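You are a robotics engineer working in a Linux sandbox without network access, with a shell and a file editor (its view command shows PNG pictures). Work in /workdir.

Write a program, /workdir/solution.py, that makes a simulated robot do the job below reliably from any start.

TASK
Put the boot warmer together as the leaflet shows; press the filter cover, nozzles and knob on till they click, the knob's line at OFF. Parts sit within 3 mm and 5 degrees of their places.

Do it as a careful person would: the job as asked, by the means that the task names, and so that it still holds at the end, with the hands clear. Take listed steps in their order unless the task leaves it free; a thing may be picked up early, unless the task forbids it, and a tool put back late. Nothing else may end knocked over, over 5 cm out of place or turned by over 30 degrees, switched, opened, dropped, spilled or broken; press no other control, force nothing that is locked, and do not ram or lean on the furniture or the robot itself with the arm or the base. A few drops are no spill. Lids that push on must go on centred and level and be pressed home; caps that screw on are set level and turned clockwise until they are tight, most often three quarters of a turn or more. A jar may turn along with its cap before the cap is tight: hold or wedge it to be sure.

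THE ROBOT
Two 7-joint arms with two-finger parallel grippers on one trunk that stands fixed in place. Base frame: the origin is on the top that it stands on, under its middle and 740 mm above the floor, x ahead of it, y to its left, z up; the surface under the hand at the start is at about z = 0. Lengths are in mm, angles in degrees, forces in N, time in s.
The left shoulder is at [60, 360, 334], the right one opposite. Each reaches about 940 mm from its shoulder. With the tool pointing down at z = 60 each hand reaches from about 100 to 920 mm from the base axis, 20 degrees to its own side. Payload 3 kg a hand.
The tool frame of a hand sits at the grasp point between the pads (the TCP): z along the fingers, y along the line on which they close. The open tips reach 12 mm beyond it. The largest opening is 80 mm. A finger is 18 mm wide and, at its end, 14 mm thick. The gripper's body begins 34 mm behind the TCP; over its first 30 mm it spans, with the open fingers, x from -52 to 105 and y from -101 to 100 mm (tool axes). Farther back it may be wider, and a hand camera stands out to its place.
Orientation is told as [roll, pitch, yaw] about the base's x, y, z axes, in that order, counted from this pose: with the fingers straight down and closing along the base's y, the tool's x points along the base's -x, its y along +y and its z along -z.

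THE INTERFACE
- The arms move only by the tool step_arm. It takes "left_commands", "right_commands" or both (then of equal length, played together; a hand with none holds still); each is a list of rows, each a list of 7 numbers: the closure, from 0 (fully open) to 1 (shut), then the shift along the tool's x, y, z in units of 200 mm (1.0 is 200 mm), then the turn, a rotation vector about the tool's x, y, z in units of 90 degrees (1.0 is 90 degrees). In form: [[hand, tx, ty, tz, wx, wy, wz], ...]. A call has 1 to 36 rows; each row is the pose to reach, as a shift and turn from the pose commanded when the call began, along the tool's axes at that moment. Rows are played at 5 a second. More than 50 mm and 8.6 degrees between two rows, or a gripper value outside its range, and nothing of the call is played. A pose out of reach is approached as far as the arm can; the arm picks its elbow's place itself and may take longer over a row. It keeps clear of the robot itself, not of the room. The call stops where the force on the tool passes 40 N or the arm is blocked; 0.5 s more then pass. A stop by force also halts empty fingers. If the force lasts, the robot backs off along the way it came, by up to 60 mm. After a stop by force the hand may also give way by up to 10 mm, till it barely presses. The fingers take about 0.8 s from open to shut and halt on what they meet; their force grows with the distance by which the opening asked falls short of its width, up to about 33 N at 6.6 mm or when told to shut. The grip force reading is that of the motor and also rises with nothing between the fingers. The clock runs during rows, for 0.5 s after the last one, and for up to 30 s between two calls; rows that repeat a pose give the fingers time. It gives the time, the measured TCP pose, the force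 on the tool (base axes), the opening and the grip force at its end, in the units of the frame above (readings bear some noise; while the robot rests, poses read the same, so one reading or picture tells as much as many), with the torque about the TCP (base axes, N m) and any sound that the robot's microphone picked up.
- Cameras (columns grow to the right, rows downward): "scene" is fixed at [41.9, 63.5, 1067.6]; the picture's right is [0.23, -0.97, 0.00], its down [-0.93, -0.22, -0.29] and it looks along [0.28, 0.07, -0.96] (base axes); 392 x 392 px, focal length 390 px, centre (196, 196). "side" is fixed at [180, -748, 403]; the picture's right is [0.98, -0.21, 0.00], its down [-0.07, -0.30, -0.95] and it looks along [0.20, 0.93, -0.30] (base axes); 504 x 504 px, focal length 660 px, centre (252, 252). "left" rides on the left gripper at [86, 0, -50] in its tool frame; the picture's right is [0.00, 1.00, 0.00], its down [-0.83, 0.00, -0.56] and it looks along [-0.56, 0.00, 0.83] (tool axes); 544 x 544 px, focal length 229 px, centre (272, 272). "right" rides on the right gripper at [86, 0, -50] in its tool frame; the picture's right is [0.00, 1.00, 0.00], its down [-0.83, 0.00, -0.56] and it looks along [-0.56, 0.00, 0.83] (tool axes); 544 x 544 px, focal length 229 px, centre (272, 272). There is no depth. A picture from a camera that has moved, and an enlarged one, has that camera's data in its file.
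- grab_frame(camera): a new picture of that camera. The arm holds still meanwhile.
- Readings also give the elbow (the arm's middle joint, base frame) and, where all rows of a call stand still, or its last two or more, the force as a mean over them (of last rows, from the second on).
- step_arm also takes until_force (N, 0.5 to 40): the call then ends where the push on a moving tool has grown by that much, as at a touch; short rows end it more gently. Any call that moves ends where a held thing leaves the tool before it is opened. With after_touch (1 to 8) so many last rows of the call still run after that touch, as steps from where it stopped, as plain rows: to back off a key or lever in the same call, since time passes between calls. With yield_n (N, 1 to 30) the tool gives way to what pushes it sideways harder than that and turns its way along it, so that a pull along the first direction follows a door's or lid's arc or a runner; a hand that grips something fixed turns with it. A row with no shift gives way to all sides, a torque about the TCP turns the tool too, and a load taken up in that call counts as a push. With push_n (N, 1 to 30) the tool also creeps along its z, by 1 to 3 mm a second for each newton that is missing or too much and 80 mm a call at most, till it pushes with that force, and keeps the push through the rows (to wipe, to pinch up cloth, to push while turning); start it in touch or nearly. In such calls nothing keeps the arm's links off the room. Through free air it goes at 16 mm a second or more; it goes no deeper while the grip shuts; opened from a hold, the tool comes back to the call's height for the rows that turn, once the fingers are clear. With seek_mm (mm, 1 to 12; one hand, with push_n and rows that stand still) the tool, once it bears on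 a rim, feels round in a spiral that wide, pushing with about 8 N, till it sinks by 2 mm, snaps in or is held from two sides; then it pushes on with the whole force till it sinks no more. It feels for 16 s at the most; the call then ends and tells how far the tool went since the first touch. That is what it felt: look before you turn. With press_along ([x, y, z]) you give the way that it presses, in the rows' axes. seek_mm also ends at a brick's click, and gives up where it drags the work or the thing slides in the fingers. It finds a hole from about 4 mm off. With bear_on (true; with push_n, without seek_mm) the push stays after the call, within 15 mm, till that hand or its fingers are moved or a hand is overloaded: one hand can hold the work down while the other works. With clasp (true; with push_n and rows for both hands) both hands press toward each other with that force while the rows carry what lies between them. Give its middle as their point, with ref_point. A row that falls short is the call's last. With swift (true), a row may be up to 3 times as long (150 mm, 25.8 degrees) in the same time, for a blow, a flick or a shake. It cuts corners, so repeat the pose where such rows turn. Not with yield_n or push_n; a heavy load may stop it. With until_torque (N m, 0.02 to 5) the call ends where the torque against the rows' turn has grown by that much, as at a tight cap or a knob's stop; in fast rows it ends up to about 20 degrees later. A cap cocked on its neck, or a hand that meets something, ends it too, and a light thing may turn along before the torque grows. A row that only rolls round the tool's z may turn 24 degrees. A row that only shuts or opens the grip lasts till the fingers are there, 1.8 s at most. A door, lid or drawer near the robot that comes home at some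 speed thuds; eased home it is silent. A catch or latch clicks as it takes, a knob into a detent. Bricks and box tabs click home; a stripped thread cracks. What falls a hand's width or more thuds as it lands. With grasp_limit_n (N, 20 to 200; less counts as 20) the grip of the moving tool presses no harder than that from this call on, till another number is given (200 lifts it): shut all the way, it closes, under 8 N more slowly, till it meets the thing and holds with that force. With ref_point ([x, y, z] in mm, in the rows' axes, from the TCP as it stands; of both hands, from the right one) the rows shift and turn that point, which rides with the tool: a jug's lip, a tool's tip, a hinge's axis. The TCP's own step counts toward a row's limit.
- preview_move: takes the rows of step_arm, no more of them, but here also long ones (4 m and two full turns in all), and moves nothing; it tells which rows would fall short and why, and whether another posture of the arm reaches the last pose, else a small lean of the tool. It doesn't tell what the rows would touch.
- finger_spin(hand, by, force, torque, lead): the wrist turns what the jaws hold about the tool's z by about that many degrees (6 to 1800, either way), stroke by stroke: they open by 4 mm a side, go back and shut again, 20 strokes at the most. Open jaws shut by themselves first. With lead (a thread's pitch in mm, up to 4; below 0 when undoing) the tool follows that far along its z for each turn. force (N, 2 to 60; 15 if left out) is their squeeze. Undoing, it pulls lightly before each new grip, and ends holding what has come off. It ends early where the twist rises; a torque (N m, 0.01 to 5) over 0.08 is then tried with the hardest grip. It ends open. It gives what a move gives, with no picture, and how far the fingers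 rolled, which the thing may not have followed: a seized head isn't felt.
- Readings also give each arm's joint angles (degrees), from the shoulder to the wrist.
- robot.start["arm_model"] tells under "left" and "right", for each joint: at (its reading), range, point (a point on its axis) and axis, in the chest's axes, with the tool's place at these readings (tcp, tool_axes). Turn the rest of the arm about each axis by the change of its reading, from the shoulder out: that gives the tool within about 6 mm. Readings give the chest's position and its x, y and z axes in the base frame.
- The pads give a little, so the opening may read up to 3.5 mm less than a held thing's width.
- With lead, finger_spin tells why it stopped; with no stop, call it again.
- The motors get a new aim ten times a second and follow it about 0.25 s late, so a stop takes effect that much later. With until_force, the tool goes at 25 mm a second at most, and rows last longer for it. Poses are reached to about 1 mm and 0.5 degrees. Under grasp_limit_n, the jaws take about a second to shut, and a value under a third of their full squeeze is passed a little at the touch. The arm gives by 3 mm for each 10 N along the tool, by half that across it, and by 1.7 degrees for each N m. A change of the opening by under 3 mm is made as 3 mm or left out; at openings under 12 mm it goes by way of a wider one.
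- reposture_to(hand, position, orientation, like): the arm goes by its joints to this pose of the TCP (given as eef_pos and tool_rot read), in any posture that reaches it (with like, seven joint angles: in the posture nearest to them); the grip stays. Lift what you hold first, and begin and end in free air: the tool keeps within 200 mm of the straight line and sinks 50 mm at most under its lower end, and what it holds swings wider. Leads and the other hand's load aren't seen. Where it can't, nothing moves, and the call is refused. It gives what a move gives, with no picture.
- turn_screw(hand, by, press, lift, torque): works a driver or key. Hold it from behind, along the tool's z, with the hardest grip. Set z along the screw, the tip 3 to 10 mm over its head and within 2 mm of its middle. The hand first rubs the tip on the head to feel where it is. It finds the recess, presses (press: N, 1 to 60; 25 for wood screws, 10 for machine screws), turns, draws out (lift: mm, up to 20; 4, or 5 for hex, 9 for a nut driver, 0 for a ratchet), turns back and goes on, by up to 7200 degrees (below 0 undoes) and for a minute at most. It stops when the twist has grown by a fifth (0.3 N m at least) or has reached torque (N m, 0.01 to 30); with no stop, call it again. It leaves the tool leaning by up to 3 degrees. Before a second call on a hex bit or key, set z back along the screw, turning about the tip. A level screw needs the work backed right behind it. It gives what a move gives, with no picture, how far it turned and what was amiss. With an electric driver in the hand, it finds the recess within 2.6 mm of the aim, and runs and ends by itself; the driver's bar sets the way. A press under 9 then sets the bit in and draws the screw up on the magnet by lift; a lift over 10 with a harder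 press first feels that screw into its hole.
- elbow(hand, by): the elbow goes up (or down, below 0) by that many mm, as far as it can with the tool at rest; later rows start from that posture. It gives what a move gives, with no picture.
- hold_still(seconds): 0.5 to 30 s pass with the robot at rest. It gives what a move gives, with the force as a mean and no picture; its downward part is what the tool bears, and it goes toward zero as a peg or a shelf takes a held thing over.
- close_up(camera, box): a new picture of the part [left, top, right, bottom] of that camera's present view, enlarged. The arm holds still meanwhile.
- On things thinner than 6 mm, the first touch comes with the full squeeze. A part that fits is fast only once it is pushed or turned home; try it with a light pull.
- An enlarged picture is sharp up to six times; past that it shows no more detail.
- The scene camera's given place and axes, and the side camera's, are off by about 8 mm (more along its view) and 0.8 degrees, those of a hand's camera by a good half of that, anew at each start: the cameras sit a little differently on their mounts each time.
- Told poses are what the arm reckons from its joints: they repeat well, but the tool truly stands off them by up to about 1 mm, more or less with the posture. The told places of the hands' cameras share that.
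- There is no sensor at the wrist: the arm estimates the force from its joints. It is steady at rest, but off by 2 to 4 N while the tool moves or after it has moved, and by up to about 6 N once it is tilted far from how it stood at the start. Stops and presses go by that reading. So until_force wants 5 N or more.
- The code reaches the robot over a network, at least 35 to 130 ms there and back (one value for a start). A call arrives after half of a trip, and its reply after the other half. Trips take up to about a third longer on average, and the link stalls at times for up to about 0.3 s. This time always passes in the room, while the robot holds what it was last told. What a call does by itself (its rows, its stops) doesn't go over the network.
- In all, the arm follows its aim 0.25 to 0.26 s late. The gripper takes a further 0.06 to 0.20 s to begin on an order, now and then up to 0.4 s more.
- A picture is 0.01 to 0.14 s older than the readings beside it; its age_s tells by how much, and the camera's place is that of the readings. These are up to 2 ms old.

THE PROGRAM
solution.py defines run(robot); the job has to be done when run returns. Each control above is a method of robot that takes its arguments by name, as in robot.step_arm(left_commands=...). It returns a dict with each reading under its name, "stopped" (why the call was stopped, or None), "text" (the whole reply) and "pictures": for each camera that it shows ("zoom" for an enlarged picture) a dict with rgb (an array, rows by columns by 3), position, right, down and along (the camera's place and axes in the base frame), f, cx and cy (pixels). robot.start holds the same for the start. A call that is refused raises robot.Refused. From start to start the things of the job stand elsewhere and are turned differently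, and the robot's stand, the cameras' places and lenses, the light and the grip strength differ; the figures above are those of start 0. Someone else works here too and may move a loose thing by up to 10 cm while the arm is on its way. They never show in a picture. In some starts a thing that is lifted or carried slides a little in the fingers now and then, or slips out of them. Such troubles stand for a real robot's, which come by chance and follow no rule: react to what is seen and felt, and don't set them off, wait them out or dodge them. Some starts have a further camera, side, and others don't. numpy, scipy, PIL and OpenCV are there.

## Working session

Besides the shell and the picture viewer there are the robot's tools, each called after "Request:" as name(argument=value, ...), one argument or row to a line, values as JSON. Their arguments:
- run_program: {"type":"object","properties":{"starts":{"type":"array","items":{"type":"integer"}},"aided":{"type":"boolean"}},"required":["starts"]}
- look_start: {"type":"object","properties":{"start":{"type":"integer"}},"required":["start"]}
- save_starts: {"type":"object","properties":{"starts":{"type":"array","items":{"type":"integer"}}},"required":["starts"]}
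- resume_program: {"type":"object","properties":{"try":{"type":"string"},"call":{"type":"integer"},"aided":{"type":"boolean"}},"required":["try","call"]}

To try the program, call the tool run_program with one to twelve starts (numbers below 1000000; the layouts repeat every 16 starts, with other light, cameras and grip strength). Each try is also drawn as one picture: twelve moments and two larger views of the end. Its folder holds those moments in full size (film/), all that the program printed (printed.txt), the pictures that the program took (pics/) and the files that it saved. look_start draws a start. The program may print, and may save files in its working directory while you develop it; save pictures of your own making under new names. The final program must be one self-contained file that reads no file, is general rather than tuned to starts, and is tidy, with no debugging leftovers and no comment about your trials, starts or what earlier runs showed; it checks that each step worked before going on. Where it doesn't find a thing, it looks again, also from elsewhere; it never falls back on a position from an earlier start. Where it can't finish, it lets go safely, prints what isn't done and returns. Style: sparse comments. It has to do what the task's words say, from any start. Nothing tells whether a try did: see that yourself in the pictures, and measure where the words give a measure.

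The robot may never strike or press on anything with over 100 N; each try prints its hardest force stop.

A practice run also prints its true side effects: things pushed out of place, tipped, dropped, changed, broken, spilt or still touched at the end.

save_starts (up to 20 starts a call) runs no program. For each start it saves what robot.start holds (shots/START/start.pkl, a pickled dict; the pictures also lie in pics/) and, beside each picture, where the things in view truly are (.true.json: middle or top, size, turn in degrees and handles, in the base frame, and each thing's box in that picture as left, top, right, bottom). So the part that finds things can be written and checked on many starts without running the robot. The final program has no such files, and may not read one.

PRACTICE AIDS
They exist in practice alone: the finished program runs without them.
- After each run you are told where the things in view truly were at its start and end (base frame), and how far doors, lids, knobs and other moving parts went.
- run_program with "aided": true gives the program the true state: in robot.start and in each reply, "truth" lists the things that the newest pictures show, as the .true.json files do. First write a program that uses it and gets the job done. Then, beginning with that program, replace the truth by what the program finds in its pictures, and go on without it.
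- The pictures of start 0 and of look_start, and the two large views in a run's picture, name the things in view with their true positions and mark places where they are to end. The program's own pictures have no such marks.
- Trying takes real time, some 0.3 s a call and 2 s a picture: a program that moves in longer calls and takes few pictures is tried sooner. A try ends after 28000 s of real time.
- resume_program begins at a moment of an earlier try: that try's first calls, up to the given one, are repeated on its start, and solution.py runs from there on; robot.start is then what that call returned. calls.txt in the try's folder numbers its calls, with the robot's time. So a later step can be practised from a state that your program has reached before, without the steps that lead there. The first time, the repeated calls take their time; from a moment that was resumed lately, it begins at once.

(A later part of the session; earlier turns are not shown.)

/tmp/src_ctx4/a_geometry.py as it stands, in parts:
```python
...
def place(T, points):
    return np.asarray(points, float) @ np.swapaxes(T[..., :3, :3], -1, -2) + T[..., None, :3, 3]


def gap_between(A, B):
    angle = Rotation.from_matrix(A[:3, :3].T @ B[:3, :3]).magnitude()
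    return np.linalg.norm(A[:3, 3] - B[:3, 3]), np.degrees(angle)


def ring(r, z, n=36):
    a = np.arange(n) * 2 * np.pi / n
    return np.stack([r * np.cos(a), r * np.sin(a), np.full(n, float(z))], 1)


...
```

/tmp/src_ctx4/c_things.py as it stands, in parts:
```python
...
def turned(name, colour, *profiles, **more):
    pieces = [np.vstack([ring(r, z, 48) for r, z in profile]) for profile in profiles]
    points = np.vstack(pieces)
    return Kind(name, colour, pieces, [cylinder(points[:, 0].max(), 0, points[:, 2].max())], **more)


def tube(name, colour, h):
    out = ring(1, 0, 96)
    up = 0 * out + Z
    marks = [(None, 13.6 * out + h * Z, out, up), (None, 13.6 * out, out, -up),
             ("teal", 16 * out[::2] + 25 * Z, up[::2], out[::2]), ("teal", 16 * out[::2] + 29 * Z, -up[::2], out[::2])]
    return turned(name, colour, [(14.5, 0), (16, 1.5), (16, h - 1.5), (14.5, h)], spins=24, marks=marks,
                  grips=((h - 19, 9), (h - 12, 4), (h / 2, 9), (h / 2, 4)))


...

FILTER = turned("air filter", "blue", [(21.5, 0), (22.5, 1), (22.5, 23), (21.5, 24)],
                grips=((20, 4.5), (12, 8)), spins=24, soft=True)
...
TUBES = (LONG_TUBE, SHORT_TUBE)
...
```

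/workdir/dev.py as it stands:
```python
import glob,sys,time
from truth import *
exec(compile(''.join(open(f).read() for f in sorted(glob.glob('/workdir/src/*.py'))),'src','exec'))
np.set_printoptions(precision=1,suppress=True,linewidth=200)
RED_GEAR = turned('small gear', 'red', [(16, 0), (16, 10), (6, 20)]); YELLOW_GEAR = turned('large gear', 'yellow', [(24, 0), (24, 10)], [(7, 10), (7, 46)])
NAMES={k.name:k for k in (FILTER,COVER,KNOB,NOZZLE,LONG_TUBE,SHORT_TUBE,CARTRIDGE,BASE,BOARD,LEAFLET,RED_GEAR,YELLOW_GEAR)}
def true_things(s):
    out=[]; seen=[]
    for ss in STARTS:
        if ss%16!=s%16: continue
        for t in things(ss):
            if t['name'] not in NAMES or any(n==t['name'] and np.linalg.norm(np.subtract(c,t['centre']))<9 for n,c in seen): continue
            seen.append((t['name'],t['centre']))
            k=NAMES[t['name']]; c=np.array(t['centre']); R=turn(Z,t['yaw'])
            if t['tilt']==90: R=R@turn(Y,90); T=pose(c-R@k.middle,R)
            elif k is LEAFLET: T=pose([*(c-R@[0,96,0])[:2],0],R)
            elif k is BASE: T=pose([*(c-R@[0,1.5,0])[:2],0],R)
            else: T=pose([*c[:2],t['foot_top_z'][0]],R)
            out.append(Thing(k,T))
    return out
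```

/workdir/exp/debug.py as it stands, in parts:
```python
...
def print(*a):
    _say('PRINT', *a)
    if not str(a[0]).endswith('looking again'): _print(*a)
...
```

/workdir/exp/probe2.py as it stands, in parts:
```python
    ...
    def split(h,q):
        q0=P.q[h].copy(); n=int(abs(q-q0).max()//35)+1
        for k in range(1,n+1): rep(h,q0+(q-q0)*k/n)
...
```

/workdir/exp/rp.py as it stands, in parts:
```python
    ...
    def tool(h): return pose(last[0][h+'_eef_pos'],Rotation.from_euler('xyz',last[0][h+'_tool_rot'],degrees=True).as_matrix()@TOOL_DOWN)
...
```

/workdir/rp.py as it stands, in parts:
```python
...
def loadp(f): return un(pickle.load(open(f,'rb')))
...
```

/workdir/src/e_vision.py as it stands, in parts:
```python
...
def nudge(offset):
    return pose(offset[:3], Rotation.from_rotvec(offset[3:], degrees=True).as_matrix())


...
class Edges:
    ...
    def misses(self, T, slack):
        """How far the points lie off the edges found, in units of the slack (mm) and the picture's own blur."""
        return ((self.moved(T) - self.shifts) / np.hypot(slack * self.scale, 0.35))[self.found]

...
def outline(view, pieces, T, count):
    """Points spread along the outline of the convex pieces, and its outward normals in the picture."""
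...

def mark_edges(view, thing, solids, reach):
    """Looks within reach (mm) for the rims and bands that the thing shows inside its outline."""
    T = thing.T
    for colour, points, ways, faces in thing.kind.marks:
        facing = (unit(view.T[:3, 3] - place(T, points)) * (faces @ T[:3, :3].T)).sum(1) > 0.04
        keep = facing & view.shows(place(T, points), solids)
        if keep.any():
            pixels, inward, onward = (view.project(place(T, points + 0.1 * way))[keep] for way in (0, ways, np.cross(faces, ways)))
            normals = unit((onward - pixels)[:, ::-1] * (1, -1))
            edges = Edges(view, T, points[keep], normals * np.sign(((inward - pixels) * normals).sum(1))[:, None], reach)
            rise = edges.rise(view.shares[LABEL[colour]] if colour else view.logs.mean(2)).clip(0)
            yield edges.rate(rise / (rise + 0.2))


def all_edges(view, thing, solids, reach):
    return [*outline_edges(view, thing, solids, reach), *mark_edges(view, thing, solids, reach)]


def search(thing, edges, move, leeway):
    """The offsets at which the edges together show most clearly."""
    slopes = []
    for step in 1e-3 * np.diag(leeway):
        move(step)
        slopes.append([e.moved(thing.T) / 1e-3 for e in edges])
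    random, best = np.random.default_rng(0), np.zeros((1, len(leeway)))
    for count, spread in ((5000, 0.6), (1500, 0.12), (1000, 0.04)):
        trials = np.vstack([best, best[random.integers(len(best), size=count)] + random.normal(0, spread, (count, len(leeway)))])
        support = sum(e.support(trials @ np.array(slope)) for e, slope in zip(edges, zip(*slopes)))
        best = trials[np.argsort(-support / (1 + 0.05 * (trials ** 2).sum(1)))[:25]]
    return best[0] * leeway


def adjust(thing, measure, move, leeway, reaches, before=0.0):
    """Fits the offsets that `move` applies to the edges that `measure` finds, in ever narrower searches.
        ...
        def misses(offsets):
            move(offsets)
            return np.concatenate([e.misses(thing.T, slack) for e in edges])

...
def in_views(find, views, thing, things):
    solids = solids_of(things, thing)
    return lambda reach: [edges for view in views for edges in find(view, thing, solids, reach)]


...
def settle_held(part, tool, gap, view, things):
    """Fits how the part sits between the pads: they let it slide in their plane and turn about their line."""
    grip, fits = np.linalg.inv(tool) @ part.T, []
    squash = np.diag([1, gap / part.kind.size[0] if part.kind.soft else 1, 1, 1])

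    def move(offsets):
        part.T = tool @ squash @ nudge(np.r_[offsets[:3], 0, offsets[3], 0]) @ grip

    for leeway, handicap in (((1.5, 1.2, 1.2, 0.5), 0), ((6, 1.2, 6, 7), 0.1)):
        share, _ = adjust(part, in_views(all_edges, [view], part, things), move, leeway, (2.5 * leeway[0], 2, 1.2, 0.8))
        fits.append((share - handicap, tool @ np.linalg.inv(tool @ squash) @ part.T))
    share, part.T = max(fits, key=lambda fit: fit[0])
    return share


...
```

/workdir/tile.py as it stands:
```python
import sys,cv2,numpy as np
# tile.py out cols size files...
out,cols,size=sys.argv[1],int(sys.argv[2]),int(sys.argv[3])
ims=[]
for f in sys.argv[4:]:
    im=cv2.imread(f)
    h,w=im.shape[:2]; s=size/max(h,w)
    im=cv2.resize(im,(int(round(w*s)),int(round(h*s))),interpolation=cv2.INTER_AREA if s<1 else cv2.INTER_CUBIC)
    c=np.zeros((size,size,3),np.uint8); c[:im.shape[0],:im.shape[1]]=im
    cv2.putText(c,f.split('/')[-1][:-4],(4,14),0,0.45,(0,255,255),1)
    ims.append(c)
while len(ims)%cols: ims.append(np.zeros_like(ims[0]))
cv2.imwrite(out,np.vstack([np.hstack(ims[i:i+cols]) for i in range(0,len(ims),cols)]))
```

```bash
cd /workdir && cat exp/debug.py; ls; ls runs | tail -30
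```

```text
# ---- development logging
import time as _time, pickle as _pickle
np.set_printoptions(precision=1, suppress=True, linewidth=260)
_LOG = open('debug.txt', 'w', buffering=1)
def _say(*a): print(*a, file=_LOG)
_N = [0]; _ARMS = []
_print = print
def _say(*a): _print(*a, file=_LOG)
def print(*a):
    _say('PRINT', *a)
    if not str(a[0]).endswith('looking again'): _print(*a)
_call = Arms.call
def _logged(self, control, **k):
    if not _ARMS: _ARMS.append(self)
    _N[0] += 1
    try: r = _call(self, control, **k)
    except Trouble as e: _say(f'#{_N[0]}', e); raise
    h = k.get('hand') or ('left' if 'left_commands' in k else 'right')
    opts = {a: b for a, b in k.items() if not a.endswith('commands') and a not in ('position', 'orientation', 'like', 'hand', 'box', 'press_along')}
    if control == 'step_arm' or r.get('stopped') or r.get('heard'):
        _say(f"  #{_N[0]} t{r['clock']} {control[:4]} {h[0]}", opts or '', self.tool(h)[:3, 3], 'F', np.array(r[h + '_ft_force']), 'gap', self.gap(h), r[h + '_gripper_force'],
             'touch' if 'as much as was asked' in str(r.get('stopped')) else ('STOP ' + str(r['stopped'])[:110]) if r.get('stopped') else '', ('HEARD ' + str(r['heard'])) if r.get('heard') else '', r.get(f'the {h} tool went since the first touch', ''))
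    return r
Arms.call = _logged
def _overlay(view, things, name):
    im = np.ascontiguousarray(np.clip(255 * (view.rgb / 255) ** 0.75, 0, 255).astype(np.uint8))
    for th in things:
        pts = base_rims()[1] if th.kind is BASE else outline(view, th.kind.pieces, th.T, 70)[0]
        for u in view.project(place(th.T, pts)):
            if abs(u).max() < 3000: cv2.circle(im, tuple(((u - .5) * 16).astype(int).tolist()), 14, (255, 255, 0), -1, cv2.LINE_AA, 4)
    cv2.imwrite(f'v{_N[0]:03d}_{name}.jpg', im[..., ::-1])
def _plain(x):
    if isinstance(x, View): return dict(view=cv2.imencode('.jpg', np.uint8(x.rgb), [1, 97, cv2.IMWRITE_JPEG_SAMPLING_FACTOR, 0x111111])[1], told=x.told, f=x.f, centre=x.centre, error=x.camera.error, wood=x.camera.wood, hand=[_plain(s) for s in x.hand], arms=x.arms)
    if isinstance(x, Solid): return dict(solid=(x.low, x.high, x.round, x.T))
    if isinstance(x, Thing): return dict(thing=x.kind.name, T=x.T, fitted=x.fitted)
    if isinstance(x, (list, tuple)): return [_plain(y) for y in x]
    return x
def _wrap_fit(name):
    f = globals()[name]
    def g(thing, *a, **k):
        views = [x for x in a if isinstance(x, View)] or next(x for x in a if isinstance(x, list))
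        if len(views) > 2: return f(thing, *a, **k)
        rec = (name, _plain(thing), [_plain([y for y in x if y is not thing] if isinstance(x, list) else x) for x in a], k)
        T0 = thing.T; r = f(thing, *a, **k)
        rv = Rotation.from_matrix(thing.T[:3, :3] @ T0[:3, :3].T).as_rotvec(degrees=True)
        _say(f'    @{_N[0]} {name} {thing.kind.name} ->', thing.T[:3, 3], 'by', thing.T[:3, 3] - T0[:3, 3], rv, np.round(np.array(r, float), 2).tolist() if r is not None else '')
        tag = f'{name}_{thing.kind.name.split()[-1][:4]}'
        _overlay(views[0], [thing], tag)
        _pickle.dump(rec, open(f'v{_N[0]:03d}_{tag}.pkl', 'wb'))
        return r
    globals()[name] = g
for _n in ('settle', 'settle_base', 'settle_held', 'knob_line', 'ring_end_down'): _wrap_fit(_n)
_next = Planner.next_transfer
def _next_logged(self, step, seat, *a, **k):
    _pickle.dump((_plain(self.things), _plain(self.unseen), self.bare_table, self.q, self.home, self.shunned, step.kind.name, seat), open(f'p{_N[0]:03d}.pkl', 'wb'))
    t0 = _time.process_time(); t = _next(self, step, seat, *a, **k)
    _say(f'== #{_N[0]}', step.kind.name, *((t.part.kind.name, t.part.middle, 'FIT' if t.goal is seat else f'ASIDE {t.goal[:3, 3]}', t.pick.hand, 'tilt', t.pick.grasp.tilt, 'z', round(t.pick.grasp.T[2, 3]), 'cost', round(t.cost)) if t else ['NONE']), round(_time.process_time() - t0), 's')
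    return t
Planner.next_transfer = _next_logged
_stock = Job.take_stock
def _stock_logged(self, views, *a, **k):
    _pickle.dump((_plain(views), _plain([self.plan.base] + self.fitted())), open(f'stock{_N[0]:03d}.pkl', 'wb'))
    r = _stock(self, views, *a, **k)
    _say(f'STOCK #{_N[0]}', ' '.join(f"{t.kind.name[:4] if t.kind in TUBES else t.kind.name.split()[-1][:4]}{'' if t.upright else '~'}({','.join(map(str, t.middle.round().astype(int)))})" for t in self.plan.things if not t.fitted))
    return r
Job.take_stock = _stock_logged
_confirm = Job.confirm
def _confirm_logged(self, part, merit):
    n = _N[0]; r = _confirm(self, part, merit)
    if _N[0] > n: _say('  confirm', part.kind.name, part.middle, round(merit, 2), r)
    return r
Job.confirm = _confirm_logged
_stays = Job.stays
def _stays_logged(self, *a):
    global adjust
    f = adjust
    def g(thing, *b, **k):
        T0 = thing.T; r = f(thing, *b, **k); _say('    stays', thing.kind.name, thing.T[:3, 3] - T0[:3, 3], np.round(r, 2).tolist()); return r
    adjust = g
    try: return _stays(self, *a)
    finally: adjust = f
Job.stays = _stays_logged
_init = Trouble.__init__
def _trouble(self, *a): _say(f'TROUBLE #{_N[0]}', *a); _init(self, *a)
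Trouble.__init__ = _trouble
__pycache__
build.sh
cal0.pkl
dev.py
dump.py
exp
fitdim.py
lib0.py
mont.py
pics
probe_data.pkl
rect.py
rp.py
runs
shots
solution.py
src
start0
sv.py
t_cal.py
t_col.py
t_dbg.py
t_det.py
t_det2.py
t_det3.py
t_fit.py
t_hard.py
t_lab.py
t_log.py
t_overlay.py
t_plan.py
t_probe.py
t_probe2.py
t_probe3.py
t_probe4.py
t_shape.py
t_stat.py
t_why.py
t_why2.py
tile.py
truth.py
022_start13
022_start14
022_start15
022_start9
023_start0
024_start0
025_start2
025_start4
026_start2
026_start4
027_start0
028_start0
028_start1
028_start2
028_start3
028_start4
028_start5
028_start6
028_start7
029_start17
029_start2
029_start21
029_start25
029_start26
029_start3
029_start4
029_start7
030_start3
031_start26
032_start26
```

```bash
cd /workdir && cat rp.py t_log.py && export OMP_NUM_THREADS=1 && grep -h "^== " runs/029_*/debug.txt runs/028_*/debug.txt | grep FIT | awk '{for(i=1;i<=NF;i++) if($i=="tilt") t=$(i+1); print $3,$4,t}' | sed 's/ [a-z]* / /' | sort | uniq -c | sort -k2,2 -k3,3n | awk '{printf "%s:%s(%s) ", $2,$3,$1} END {print ""}'; python3 t_log.py 029 | head -50
```

```text
from dev import *
import pickle
def un(x):
    if isinstance(x,dict) and 'view' in x:
        cam=Camera(); cam.error=x['error']; cam.wood=x['wood']; T=x['told']
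        return View(dict(rgb=cv2.imdecode(x['view'],1),position=T[:3,3],right=T[:3,0],down=T[:3,1],along=T[:3,2],f=x['f'],cx=x['centre'][0],cy=x['centre'][1]),cam,un(x['hand']),x['arms'])
    if isinstance(x,dict) and 'solid' in x: return Solid(*x['solid'])
    if isinstance(x,dict) and 'thing' in x:
        t=Thing(NAMES.get(x['thing'],COLLAR),x['T']); t.fitted=x['fitted']; return t
    if isinstance(x,(list,tuple)): return [un(y) for y in x]
    return x
def loadp(f): return un(pickle.load(open(f,'rb')))
def planner(f):
    things,unseen,bare,q,home,shunned,kind,seat=loadp(f)
    P=Planner(pickle.load(open('/workdir/shots/0/start.pkl','rb'))); P.things,P.unseen,P.bare_table,P.q,P.home=things,unseen,bare,q,home
    P.base=[t for t in things if t.kind is BASE][0]
    step=[s for s in leaflet_steps() if s.kind.name==kind and np.linalg.norm((P.base.T@s.seat-seat)[:3,3])<5][0]
    return P,step,seat
def overlay(view,things,name):
    im=np.ascontiguousarray(np.clip(255*(view.rgb/255)**0.75,0,255).astype(np.uint8))
    for th in things:
        pts=outline(view,th.kind.pieces,th.T,70)[0]
        if th.kind is BASE: pts=np.vstack([pts,base_rims()[1]])
        for u in view.project(place(th.T,pts)):
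            if abs(u).max()<3000: cv2.circle(im,tuple(((u-.5)*16).astype(int).tolist()),12,(255,255,0),-1,cv2.LINE_AA,4)
    cv2.imwrite(name,im[...,::-1])
def topview(P,name,extra=()):
    im=np.full((900,800,3),255,np.uint8); c=P.base.T[1,3]
    px=lambda p: np.stack([400-(p[...,1]-c)*0.9,800-p[...,0]*0.9],-1)
    for s,col in [(s,(200,200,200)) for s in P.fixtures if s is not TABLE]+[(s,(0,0,255)) for s in P.unseen]+[(s,(0,120,0)) for t in P.things for s in t.solids]+[(s,(255,0,0)) for s in extra]:
        pts=np.vstack([ring(s.half[0],z,24) for z in (-s.half[2],s.half[2])])@s.R.T+s.centre if s.round else place(s.T,corners(s.low,s.high))
        cv2.polylines(im,[cv2.convexHull(np.int32(px(pts)))],True,col,1); cv2.putText(im,str(int(pts[:,2].max())),tuple(np.int32(px(s.centre)).tolist()),0,.35,col)
    for p in px(P.bare_table): cv2.circle(im,tuple(np.int32(p).tolist()),1,(150,200,255),-1)
    cv2.imwrite(name,im)
import re,sys,glob,numpy as np,collections
S=collections.defaultdict(list)
for f in sorted(glob.glob(f'runs/{sys.argv[1]}_start*/debug.txt')):
    s=f.split('start')[1].split('/')[0]
    for l in open(f):
        m=re.match(r'\s+@(\d+) (\w+) (.*?) -> \[(.*?)\] by \[(.*?)\] \[(.*?)\] (.*)',l)
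        if m:
            n,fn,kind,p,d,r,res=m.groups(); d=np.array(d.split(),float); r=np.array(r.split(),float); res=np.atleast_1d(eval(res)) if res.strip() else [1]
            if fn=='settle_held':
                S[fn,kind].append(res[0])
                if np.linalg.norm(d)>2.2 or np.linalg.norm(r)>1.5 or res[0]<0.5: print(s,n,kind,d,r,res)
            elif fn.startswith('settle') and len(res)>1 and res[1]>40: S[fn,kind].append(res[0])
            elif fn=='knob_line' and not res[0]: print(s,n,'no line')
        m=re.match(r'\s+stays (.*?) \[(.*?)\] \[(.*?),',l)
        if m: S['stays',m[1]].append(float(m[3])); S['staysz',m[1]].append(float(m[2].split()[2]))
for k,v in sorted(S.items()): print(k,len(v),np.round(np.percentile(v,[0,5,50,100]),2))
air:-15(1) air:0(10) air:15(2) air:30(11) charcoal:-15(1) charcoal:0(7) charcoal:15(2) charcoal:30(5) charcoal:45(4) charcoal:52.5(2) filter:-15(2) filter:0(7) filter:15(2) long:0(9) long:15(2) long:30(2) long:45(3) long:60(7) long:90(1) nozzle:0(25) nozzle:15(6) short:-15(1) short:0(15) short:15(2) short:30(3) short:45(1) timer:0(10) timer:15(1) 
17 72 air filter [2.8 0.1 1.7] [-1.4 -2.5 -0. ] [0.9]
17 128 charcoal cartridge [-1.5  1.2 -1.1] [ 0. -0.  0.] [0.98]
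17 528 nozzle [ 0.5 -0.1 -5.3] [-2.2 -2.3 -0. ] [0.82]
2 99 filter cover [-0.3 -0.4  0.2] [-1.3 -1.3 -0. ] [0.81]
2 440 nozzle [ 0.7 -0.1  0.1] [-1.1 -2.  -0. ] [0.88]
21 135 air filter [ 1.9 -3.   2.4] [-1.9 -2.4  0. ] [0.81]
21 314 long tube [  9.8 -12.6   1.1] [-4.6 -3.5  0. ] [0.73]
25 226 charcoal cartridge [ 0.5  0.1 -2.3] [-0.  -0.1  0. ] [1.]
26 196 air filter [ 3.6 -0.1  0.7] [-1.5 -1.5  0. ] [0.9]
26 210 air filter [-0.7  3.5  3.3] [8.1 1.1 0. ] [0.65]
26 213 air filter [ 0.1  1.1 -1.9] [6.  0.7 0. ] [0.9]
26 223 air filter [-0.5  4.6  1.4] [8.6 1.1 0. ] [0.9]
26 235 air filter [-0.1  1.2  1.3] [ 6.2  0.8 -0. ] [0.86]
3 349 long tube [16.3 -9.9  1.2] [-3.6 -6.  -0.1] [0.75]
3 461 long tube [16.1 -9.7  1.2] [-3.5 -5.9 -0. ] [0.74]
3 469 long tube [-0.2  0.2 -3.4] [-0.  -0.1 -0. ] [0.92]
3 560 nozzle [-1.  -0.7  0.6] [-1.7  1.7 -0. ] [0.9]
4 85 air filter [ 1.4 -2.5  2.5] [-0.7 -2.7  0. ] [0.9]
4 300 long tube [  8.1 -15.    0.8] [-5.3 -3.   0. ] [0.7]
4 416 long tube [ 10.5 -18.5   1.4] [-6.7 -3.8 -0. ] [0.72]
('settle', 'air filter') 18 [0.96 0.99 1.   1.  ]
('settle', 'charcoal cartridge') 36 [0.6  0.71 0.86 1.  ]
('settle', 'filter cover') 19 [0.84 0.87 0.97 1.  ]
('settle', 'long tube') 77 [0.5  0.57 0.81 1.  ]
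('settle', 'nozzle') 79 [0.72 0.77 0.93 1.  ]
('settle', 'short tube') 82 [0.49 0.64 0.84 1.  ]
('settle', 'timer knob') 29 [0.16 0.55 0.89 1.  ]
('settle', 'warmer base') 8 [0.21 0.21 0.26 0.33]
('settle_base', 'warmer base') 239 [0.47 0.61 0.75 1.  ]
('settle_held', 'air filter') 40 [0.62 0.8  0.98 1.  ]
('settle_held', 'charcoal cartridge') 58 [0.92 0.95 0.99 1.  ]
('settle_held', 'filter cover') 21 [0.81 0.81 0.94 1.  ]
('settle_held', 'long tube') 106 [0.63 0.7  0.84 0.99]
('settle_held', 'nozzle') 62 [0.82 0.87 0.94 1.  ]
('settle_held', 'short tube') 54 [0.79 0.81 0.92 1.  ]
('settle_held', 'timer knob') 23 [0.93 0.97 1.   1.  ]
('stays', 'air filter') 7 [0.91 0.93 1.   1.  ]
('stays', 'charcoal cartridge') 14 [0.95 0.96 1.   1.  ]
('stays', 'long tube') 13 [0.46 0.54 0.87 0.95]
('stays', 'short tube') 11 [0.9  0.93 0.99 1.  ]
('staysz', 'air filter') 7 [0.   0.06 0.4  0.8 ]
('staysz', 'charcoal cartridge') 14 [-1.6  -1.21 -0.4   0.9 ]
('staysz', 'long tube') 13 [-6.8  -4.88 -0.6   0.5 ]
('staysz', 'short tube') 11 [-0.5 -0.4  0.1  1.3]
```

```bash
cd /workdir && python3 tile.py /tmp/a.png 3 420 runs/029_start21/v314_settle_held_tube.jpg runs/029_start3/v349_settle_held_tube.jpg runs/029_start3/v461_settle_held_tube.jpg runs/029_start4/v300_settle_held_tube.jpg runs/029_start4/v416_settle_held_tube.jpg runs/029_start3/v469_settle_held_tube.jpg; grep -n "long" runs/029_start4/debug.txt | cut -c1-170 | head -40
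```

```text
7:STOCK #70 base(369,232,43) leaf(559,271,132) boar(377,479,8) nozz(323,-1,21) nozz(406,4,21) nozz(495,-111,21) nozz(296,-112,21) filt(182,245,12) cart(529,551,21) cart(2
14:    @79 settle long tube -> [167.6 440.4   0. ] by [1.7 1.3 0. ] [0. 0. 0.] [0.63, 73.0]
67:    @138 settle long tube -> [348.8 581.3   0. ] by [-2.2 -0.6  0. ] [0. 0. 0.] [0.6, 68.0]
86:== #160 charcoal cartridge long tube [351.1 581.9  80. ] ASIDE [ 140. -120.    0.] left tilt 0 z 144 cost 2 8 s
90:    @165 settle long tube -> [351.9 582.    0. ] by [0.9 0.2 0. ] [0. 0. 0.] [0.76, 274.0]
92:    @166 settle long tube -> [352.  582.1   0. ] by [0.9 0.3 0. ] [0. 0. 0.] [0.97, 274.0]
97:    @171 settle_held long tube -> [352.5 582.6  54.5] by [ 0.2 -0.1 -0.4] [ 0.2  0.2 -0. ] 0.89
98:    @177 settle_held long tube -> [ 140.3 -119.7   54.2] by [ 0.1 -0.  -0.2] [ 0.1  0.  -0. ] 0.95
108:    @187 settle long tube -> [165.5 439.1   0. ] by [-0.4  0.   0. ] [0. 0. 0.] [0.83, 109.0]
136:    @218 settle long tube -> [ 138.7 -126.7    0. ] by [-0.9 -6.5  0. ] [0. 0. 0.] [0.69, 93.0]
160:== #244 long tube long tube [ 139.6 -120.1   80. ] FIT left tilt 0 z 144 cost 2 8 s
163:    @255 settle long tube -> [ 139.5 -119.9    0. ] by [-0.1  0.3  0. ] [0. 0. 0.] [0.68, 274.0]
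164:    @256 settle long tube -> [ 139.  -119.9    0. ] by [-0.6  0.2  0. ] [0. 0. 0.] [0.95, 274.0]
169:    @261 settle_held long tube -> [ 139.7 -119.8   54.2] by [ 0.4 -0.1 -0.2] [ 0.3  0.1 -0. ] 0.95
171:    @266 settle_held long tube -> [414.  368.2 105.7] by [ 0.3 -0.3 -0.2] [ 0.  0. -0.] 0.8
174:    @270 settle_held long tube -> [413.  366.6  95.4] by [-0.2 -0.2  0.1] [-0. -0.  0.] 0.82
179:    @274 settle_held long tube -> [414.5 366.6  61.4] by [ 0.5  0.3 -0.2] [ 0.  0. -0.] 0.92
182:    stays long tube [ 0.6 -0.4 -0.9] [0.82, 224.0]
183:== #277 long tube long tube [165.9 439.1  80. ] FIT left tilt 60 z 142 cost 18 5 s
187:    @283 settle long tube -> [165.9 439.2   0. ] by [0.1 0.2 0. ] [0. 0. 0.] [0.85, 194.0]
190:    @284 settle long tube -> [166.  439.1   0. ] by [0.1 0.  0. ] [0. 0. 0.] [0.91, 236.0]
195:    @289 settle_held long tube -> [166.2 439.2  55.5] by [-0.4  0.2  0.3] [ 0. -0.  0.] 0.87
197:    @296 settle_held long tube -> [412.  276.3 105.4] by [ 0.7 -0.6 -0.2] [-0. -0.  0.] 0.81
200:    @300 settle_held long tube -> [421.6 263.7  95.9] by [  8.1 -15.    0.8] [-5.3 -3.   0. ] 0.7
206:    @305 settle_held long tube -> [411.9 279.8  85.8] by [-0.2  0.5  0.1] [ 0.  0. -0.] 0.87
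209:    @308 settle_held long tube -> [412.1 278.6 105.9] by [0.3 0.1 0.3] [ 0.  0. -0.] 0.82
212:    @312 settle_held long tube -> [412.7 277.9  94.9] by [-0.  -0.5 -0. ] [-0. -0.  0.] 0.76
217:    @316 settle_held long tube -> [413.8 279.2  86. ] by [-0.1  0.6  0.3] [ 0.  0. -0.] 0.85
220:    @319 settle_held long tube -> [412.6 278.3 106.2] by [ 0.1 -0.1 -0.2] [ 0.1  0.  -0. ] 0.84
223:    @323 settle_held long tube -> [412.3 279.8  94.9] by [-0.  -0.3  0.3] [-0. -0.  0.] 0.75
229:    @328 settle_held long tube -> [414.2 280.4  85.9] by [ 0.1  0.5 -0.3] [-0. -0.  0.] 0.86
231:TROUBLE #329 the long tube does not go home
232:PRINT the long tube does not go home; looking again
237:STOCK #389 base(369,232,43) leaf(558,271,132) boar(377,479,8) nozz(495,-111,21) nozz(406,4,21) nozz(323,-1,21) nozz(296,-112,21) long(156,426,80) shor(243,376,50) sho
238:== #389 long tube long tube [155.7 426.3  80. ] FIT left tilt 60 z 152 cost 22 6 s
242:    @400 settle long tube -> [155.1 426.6   0. ] by [-0.6  0.4  0. ] [0. 0. 0.] [0.81, 185.0]
245:    @401 settle long tube -> [155.2 426.6   0. ] by [-0.5  0.3  0. ] [0. 0. 0.] [0.92, 236.0]
250:    @406 settle_held long tube -> [154.6 426.5  54.8] by [0.4 0.  0.3] [ 0. -0. -0.] 0.99
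252:    @412 settle_held long tube -> [412.1 276.2 105.7] by [ 0.5 -0.3 -0.2] [-0. -0. -0.] 0.88
255:    @416 settle_held long tube -> [421.8 260.1  96.6] by [ 10.5 -18.5   1.4] [-6.7 -3.8 -0. ] 0.72
```

View /tmp/a.png

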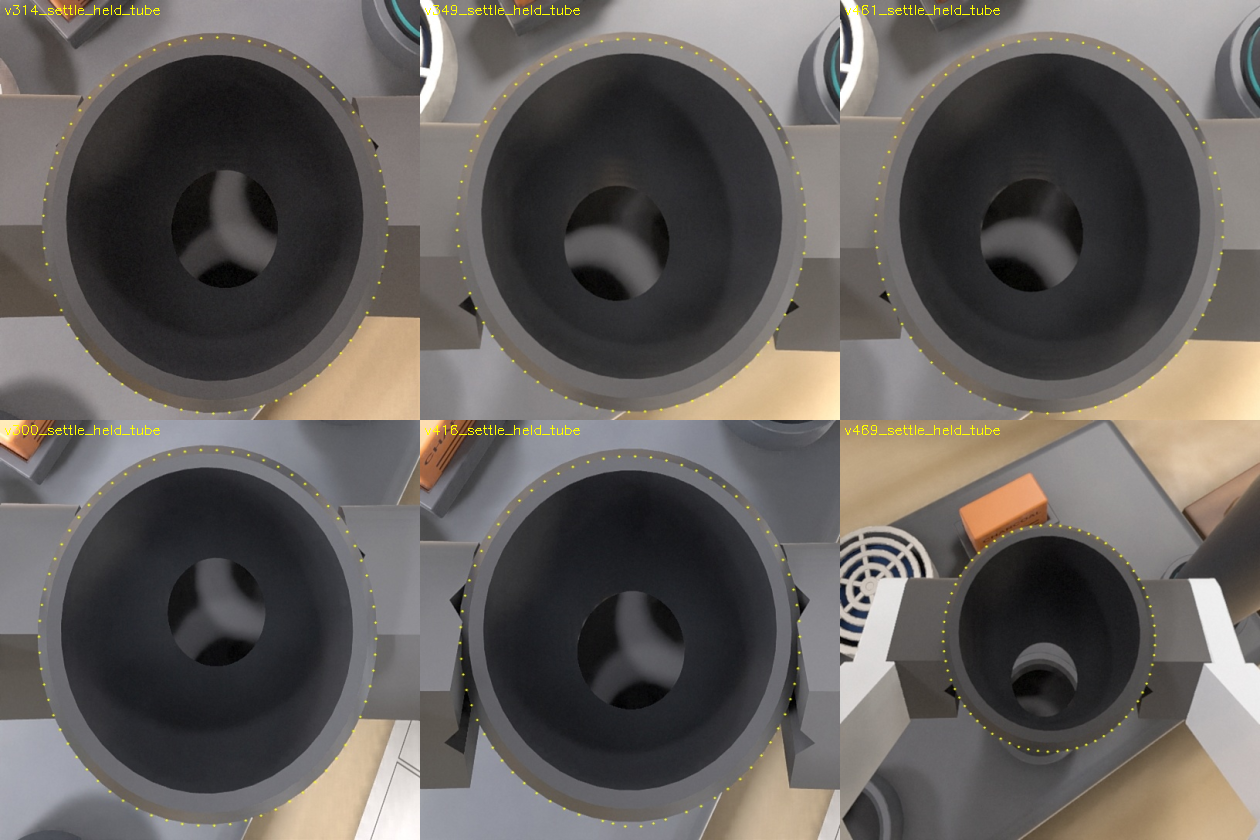

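```bash
cd /workdir && cp -r src /tmp/src_ctx5 && cat dev.py && python3 - <<'E'
import re
p='src/e_vision.py'; s=open(p).read()
s=s.replace('''def mark_edges(view, thing, solids, reach):
    """Looks within reach (mm) for the rims and bands that the thing shows inside its outline."""
    T = thing.T
    for colour, points, ways, faces in thing.kind.marks:
''','''def mark_edges(view, thing, solids, reach, marks=None):
    """Looks within reach (mm) for the rims and bands that the thing shows inside its outline."""
    T = thing.T
    for colour, points, ways, faces in marks or thing.kind.marks:
''')
s=s.replace('''def search(thing, edges, move, leeway):''','''def held_edges(view, part, solids, reach):
    """All edges of a part in the air; of a tube also the far opening, where the view goes through the bore."""
    edges = all_edges(view, part, solids, reach)
    if part.kind in TUBES:
        out, eye = ring(1, 0, 96), place(np.linalg.inv(part.T), view.T[:3, 3])[0]
        at_top = BORE * out + (eye - BORE * out) * part.kind.height / max(eye[2], 1)
        out = out[np.linalg.norm(at_top[:, :2], axis=1) < BORE - 2]
        if len(out) > 10:
            edges += mark_edges(view, part, [], reach, [(None, BORE * out, -out, 0 * out + Z)])
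    return edges


def search(thing, edges, move, leeway):''')
s=s.replace('''in_views(all_edges, [view], part, things), move, leeway, (2.5 * leeway[0], 2, 1.2, 0.8))''','''in_views(held_edges, [view], part, things), move, leeway, (2.5 * leeway[0], 2, 1.2, 0.8))''')
open(p,'w').write(s)
p='src/c_things.py'; s=open(p).read()
s=s.replace("marks = [(None, 13.6 * out + h * Z, out, up), (None, 13.6 * out, out, -up),","marks = [(None, BORE * out + h * Z, out, up), (None, BORE * out, out, -up),")
s=s.replace('''FILTER = turned("air filter"''','''BORE = 13.6
FILTER = turned("air filter"''')
open(p,'w').write(s)
E
cat > t_held.py <<'E'
from rp import *
import glob,sys
np.set_printoptions(precision=1,suppress=True,linewidth=200)
def both(part,tool,gap,view,things):
    grip, fits = np.linalg.inv(tool) @ part.T, []
    squash = np.diag([1, (gap+1) / part.kind.size[0] if part.kind.soft else 1, 1, 1]); T0=part.T
    def move(offsets): part.T = tool @ squash @ nudge(np.r_[offsets[:3], 0, offsets[3], 0]) @ grip
    for leeway in ((1.5, 1.2, 1.2, 0.5),(6, 1.2, 6, 7)):
        share,n = adjust(part, in_views(held_edges, [view], part, things), move, leeway, (2.5 * leeway[0], 2, 1.2, 0.8))
        fits.append((share,tool @ np.linalg.inv(tool @ squash) @ part.T))
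    part.T=T0
    return fits
if __name__=='__main__':
  for f in sorted(glob.glob(f'runs/{sys.argv[1]}/v*settle_held_{sys.argv[2]}*.pkl')):
    name,part,(tool,gap,view,things),k=loadp(f)
    if len(sys.argv)>3 and sys.argv[3] not in part.kind.name: continue
    fits=both(part,tool,gap,view,things); R=tool[:3,:3]
    tilt=np.degrees(np.arccos(np.clip(-(R.T@part.T[:3,2])[2],-1,1)))
    print(f.split('/')[1][4:],f.split('/')[2][:4],'t%2.0f'%tilt,*[f'| {s:.2f} {(T-part.T)[:3,3]@R} {gap_between(T,part.T)[1]:.1f}' for s,T in fits])
E
export OMP_NUM_THREADS=1; python3 t_held.py '029_start*' tube long | awk '{ if ($3=="t60"|| $3=="t45"||$3=="t61"||$3=="t59") print }' | head -70
```

```text
import glob,sys,time
from truth import *
exec(compile(''.join(open(f).read() for f in sorted(glob.glob('/workdir/src/*.py'))),'src','exec'))
np.set_printoptions(precision=1,suppress=True,linewidth=200)
RED_GEAR = turned('small gear', 'red', [(16, 0), (16, 10), (6, 20)]); YELLOW_GEAR = turned('large gear', 'yellow', [(24, 0), (24, 10)], [(7, 10), (7, 46)])
NAMES={k.name:k for k in (FILTER,COVER,KNOB,NOZZLE,LONG_TUBE,SHORT_TUBE,CARTRIDGE,BASE,BOARD,LEAFLET,RED_GEAR,YELLOW_GEAR)}
def true_things(s):
    out=[]; seen=[]
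    for ss in STARTS:
        if ss%16!=s%16: continue
        for t in things(ss):
            if t['name'] not in NAMES or any(n==t['name'] and np.linalg.norm(np.subtract(c,t['centre']))<9 for n,c in seen): continue
            seen.append((t['name'],t['centre']))
            k=NAMES[t['name']]; c=np.array(t['centre']); R=turn(Z,t['yaw'])
            if t['tilt']==90: R=R@turn(Y,90); T=pose(c-R@k.middle,R)
            elif k is LEAFLET: T=pose([*(c-R@[0,96,0])[:2],0],R)
            elif k is BASE: T=pose([*(c-R@[0,1.5,0])[:2],0],R)
            else: T=pose([*c[:2],t['foot_top_z'][0]],R)
            out.append(Thing(k,T))
    return out
start21 v306 t60 | 0.87 [ 0.6 -0.1 -0.4] 0.1 | 0.87 [ 0.6 -0.1 -0.5] 0.1
start21 v310 t60 | 0.87 [-0.4 -0.3 -0.3] 0.0 | 0.87 [-0.4 -0.3 -0.3] 0.0
start21 v314 t60 | 0.63 [ 0.3  0.1 -0. ] 0.0 | 0.65 [2.2 0.2 3.4] 1.4
start25 v302 t45 | 0.91 [ 0.1 -0.2 -0.1] 0.3 | 0.91 [ 0.2 -0.2 -0. ] 0.3
start25 v307 t45 | 0.70 [ 0.5 -0.4  1.3] 0.1 | 0.76 [-9.9 -0.2 -7.4] 4.6
start25 v314 t45 | 0.80 [0.6 0.2 0.5] 0.3 | 0.85 [-9.1 -0.  -7.7] 4.2
start3 v339 t60 | 0.94 [-0.4  0.2  0. ] 0.0 | 0.94 [-0.4  0.2  0. ] 0.0
start3 v345 t60 | 0.71 [ 0.1 -0.3  0.5] 0.1 | 0.73 [-5.1 -0.3 -9.6] 4.0
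start3 v349 t60 | 0.66 [ 0.8 -0.2  1.3] 0.4 | 0.69 [-4.9 -0.2 -9.3] 3.9
start3 v451 t60 | 0.75 [-0.2  0.3  0.5] 0.1 | 0.75 [-0.3  0.3  0.5] 0.1
start3 v457 t60 | 0.73 [ 0.4 -0.   1.2] 0.4 | 0.70 [-5.  -0.  -8.9] 3.8
start3 v461 t60 | 0.66 [ 1.  -0.   1.2] 0.6 | 0.71 [-3.9 -0.  -7.6] 3.1
start4 v289 t60 | 0.91 [ 0.4  0.5 -0. ] 0.0 | 0.91 [ 0.4  0.5 -0. ] 0.0
start4 v296 t60 | 0.77 [-0.6  0.3 -0.7] 0.0 | 0.77 [-0.6  0.3 -0.7] 0.0
start4 v300 t60 | 0.60 [-0.1 -0.4 -0. ] 0.0 | 0.59 [ 2.8 -0.4  4.6] 2.0
start4 v406 t60 | 0.99 [ 0.  -0.3 -0.5] 0.0 | 0.99 [ 0.1 -0.3 -0.6] 0.0
start4 v412 t60 | 0.74 [-0.5  0.2 -0.3] 0.1 | 0.73 [-0.5  0.2 -0.3] 0.1
start4 v416 t60 | 0.57 [0.3 0.  0.8] 0.3 | 0.52 [2.3 0.1 4.3] 1.7
```

```bash
cd /workdir && cat > /tmp/e.py <<'E'
import sys; sys.path.insert(0,'/workdir')
from t_held import *
import sys
outs=[]
for i,f in enumerate(sys.argv[1:]):
    name,part,(tool,gap,view,things),k=loadp(f)
    fits=both(part,tool,gap,view,things)
    for j,(s,T) in enumerate(fits):
        part.T=T
        im=np.ascontiguousarray(np.clip(255*(view.rgb/255)**0.55,0,255).astype(np.uint8))
        for e in in_views(held_edges,[view],part,things)(0.8):
            m=np.zeros(len(e.points),bool); m[e.found]=abs(e.misses(part.T,.22))<2.2
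            for u,g,fo in zip(e.pixels,m,e.found): cv2.circle(im,tuple(((u-.5)*16).astype(int).tolist()),20,(0,255,0) if g else (255,0,0) if fo else (0,120,255),-1,cv2.LINE_AA,4)
        cv2.imwrite(f'/tmp/h{i}{j}.jpg',im[...,::-1]); outs.append(f'/tmp/h{i}{j}.jpg')
import os; os.system('python3 /workdir/tile.py /tmp/a.png 2 540 '+' '.join(outs))
E
python3 /tmp/e.py runs/029_start3/v349_settle_held_tube.pkl runs/029_start25/v314_settle_held_tube.pkl
```

```text
(no output)
```

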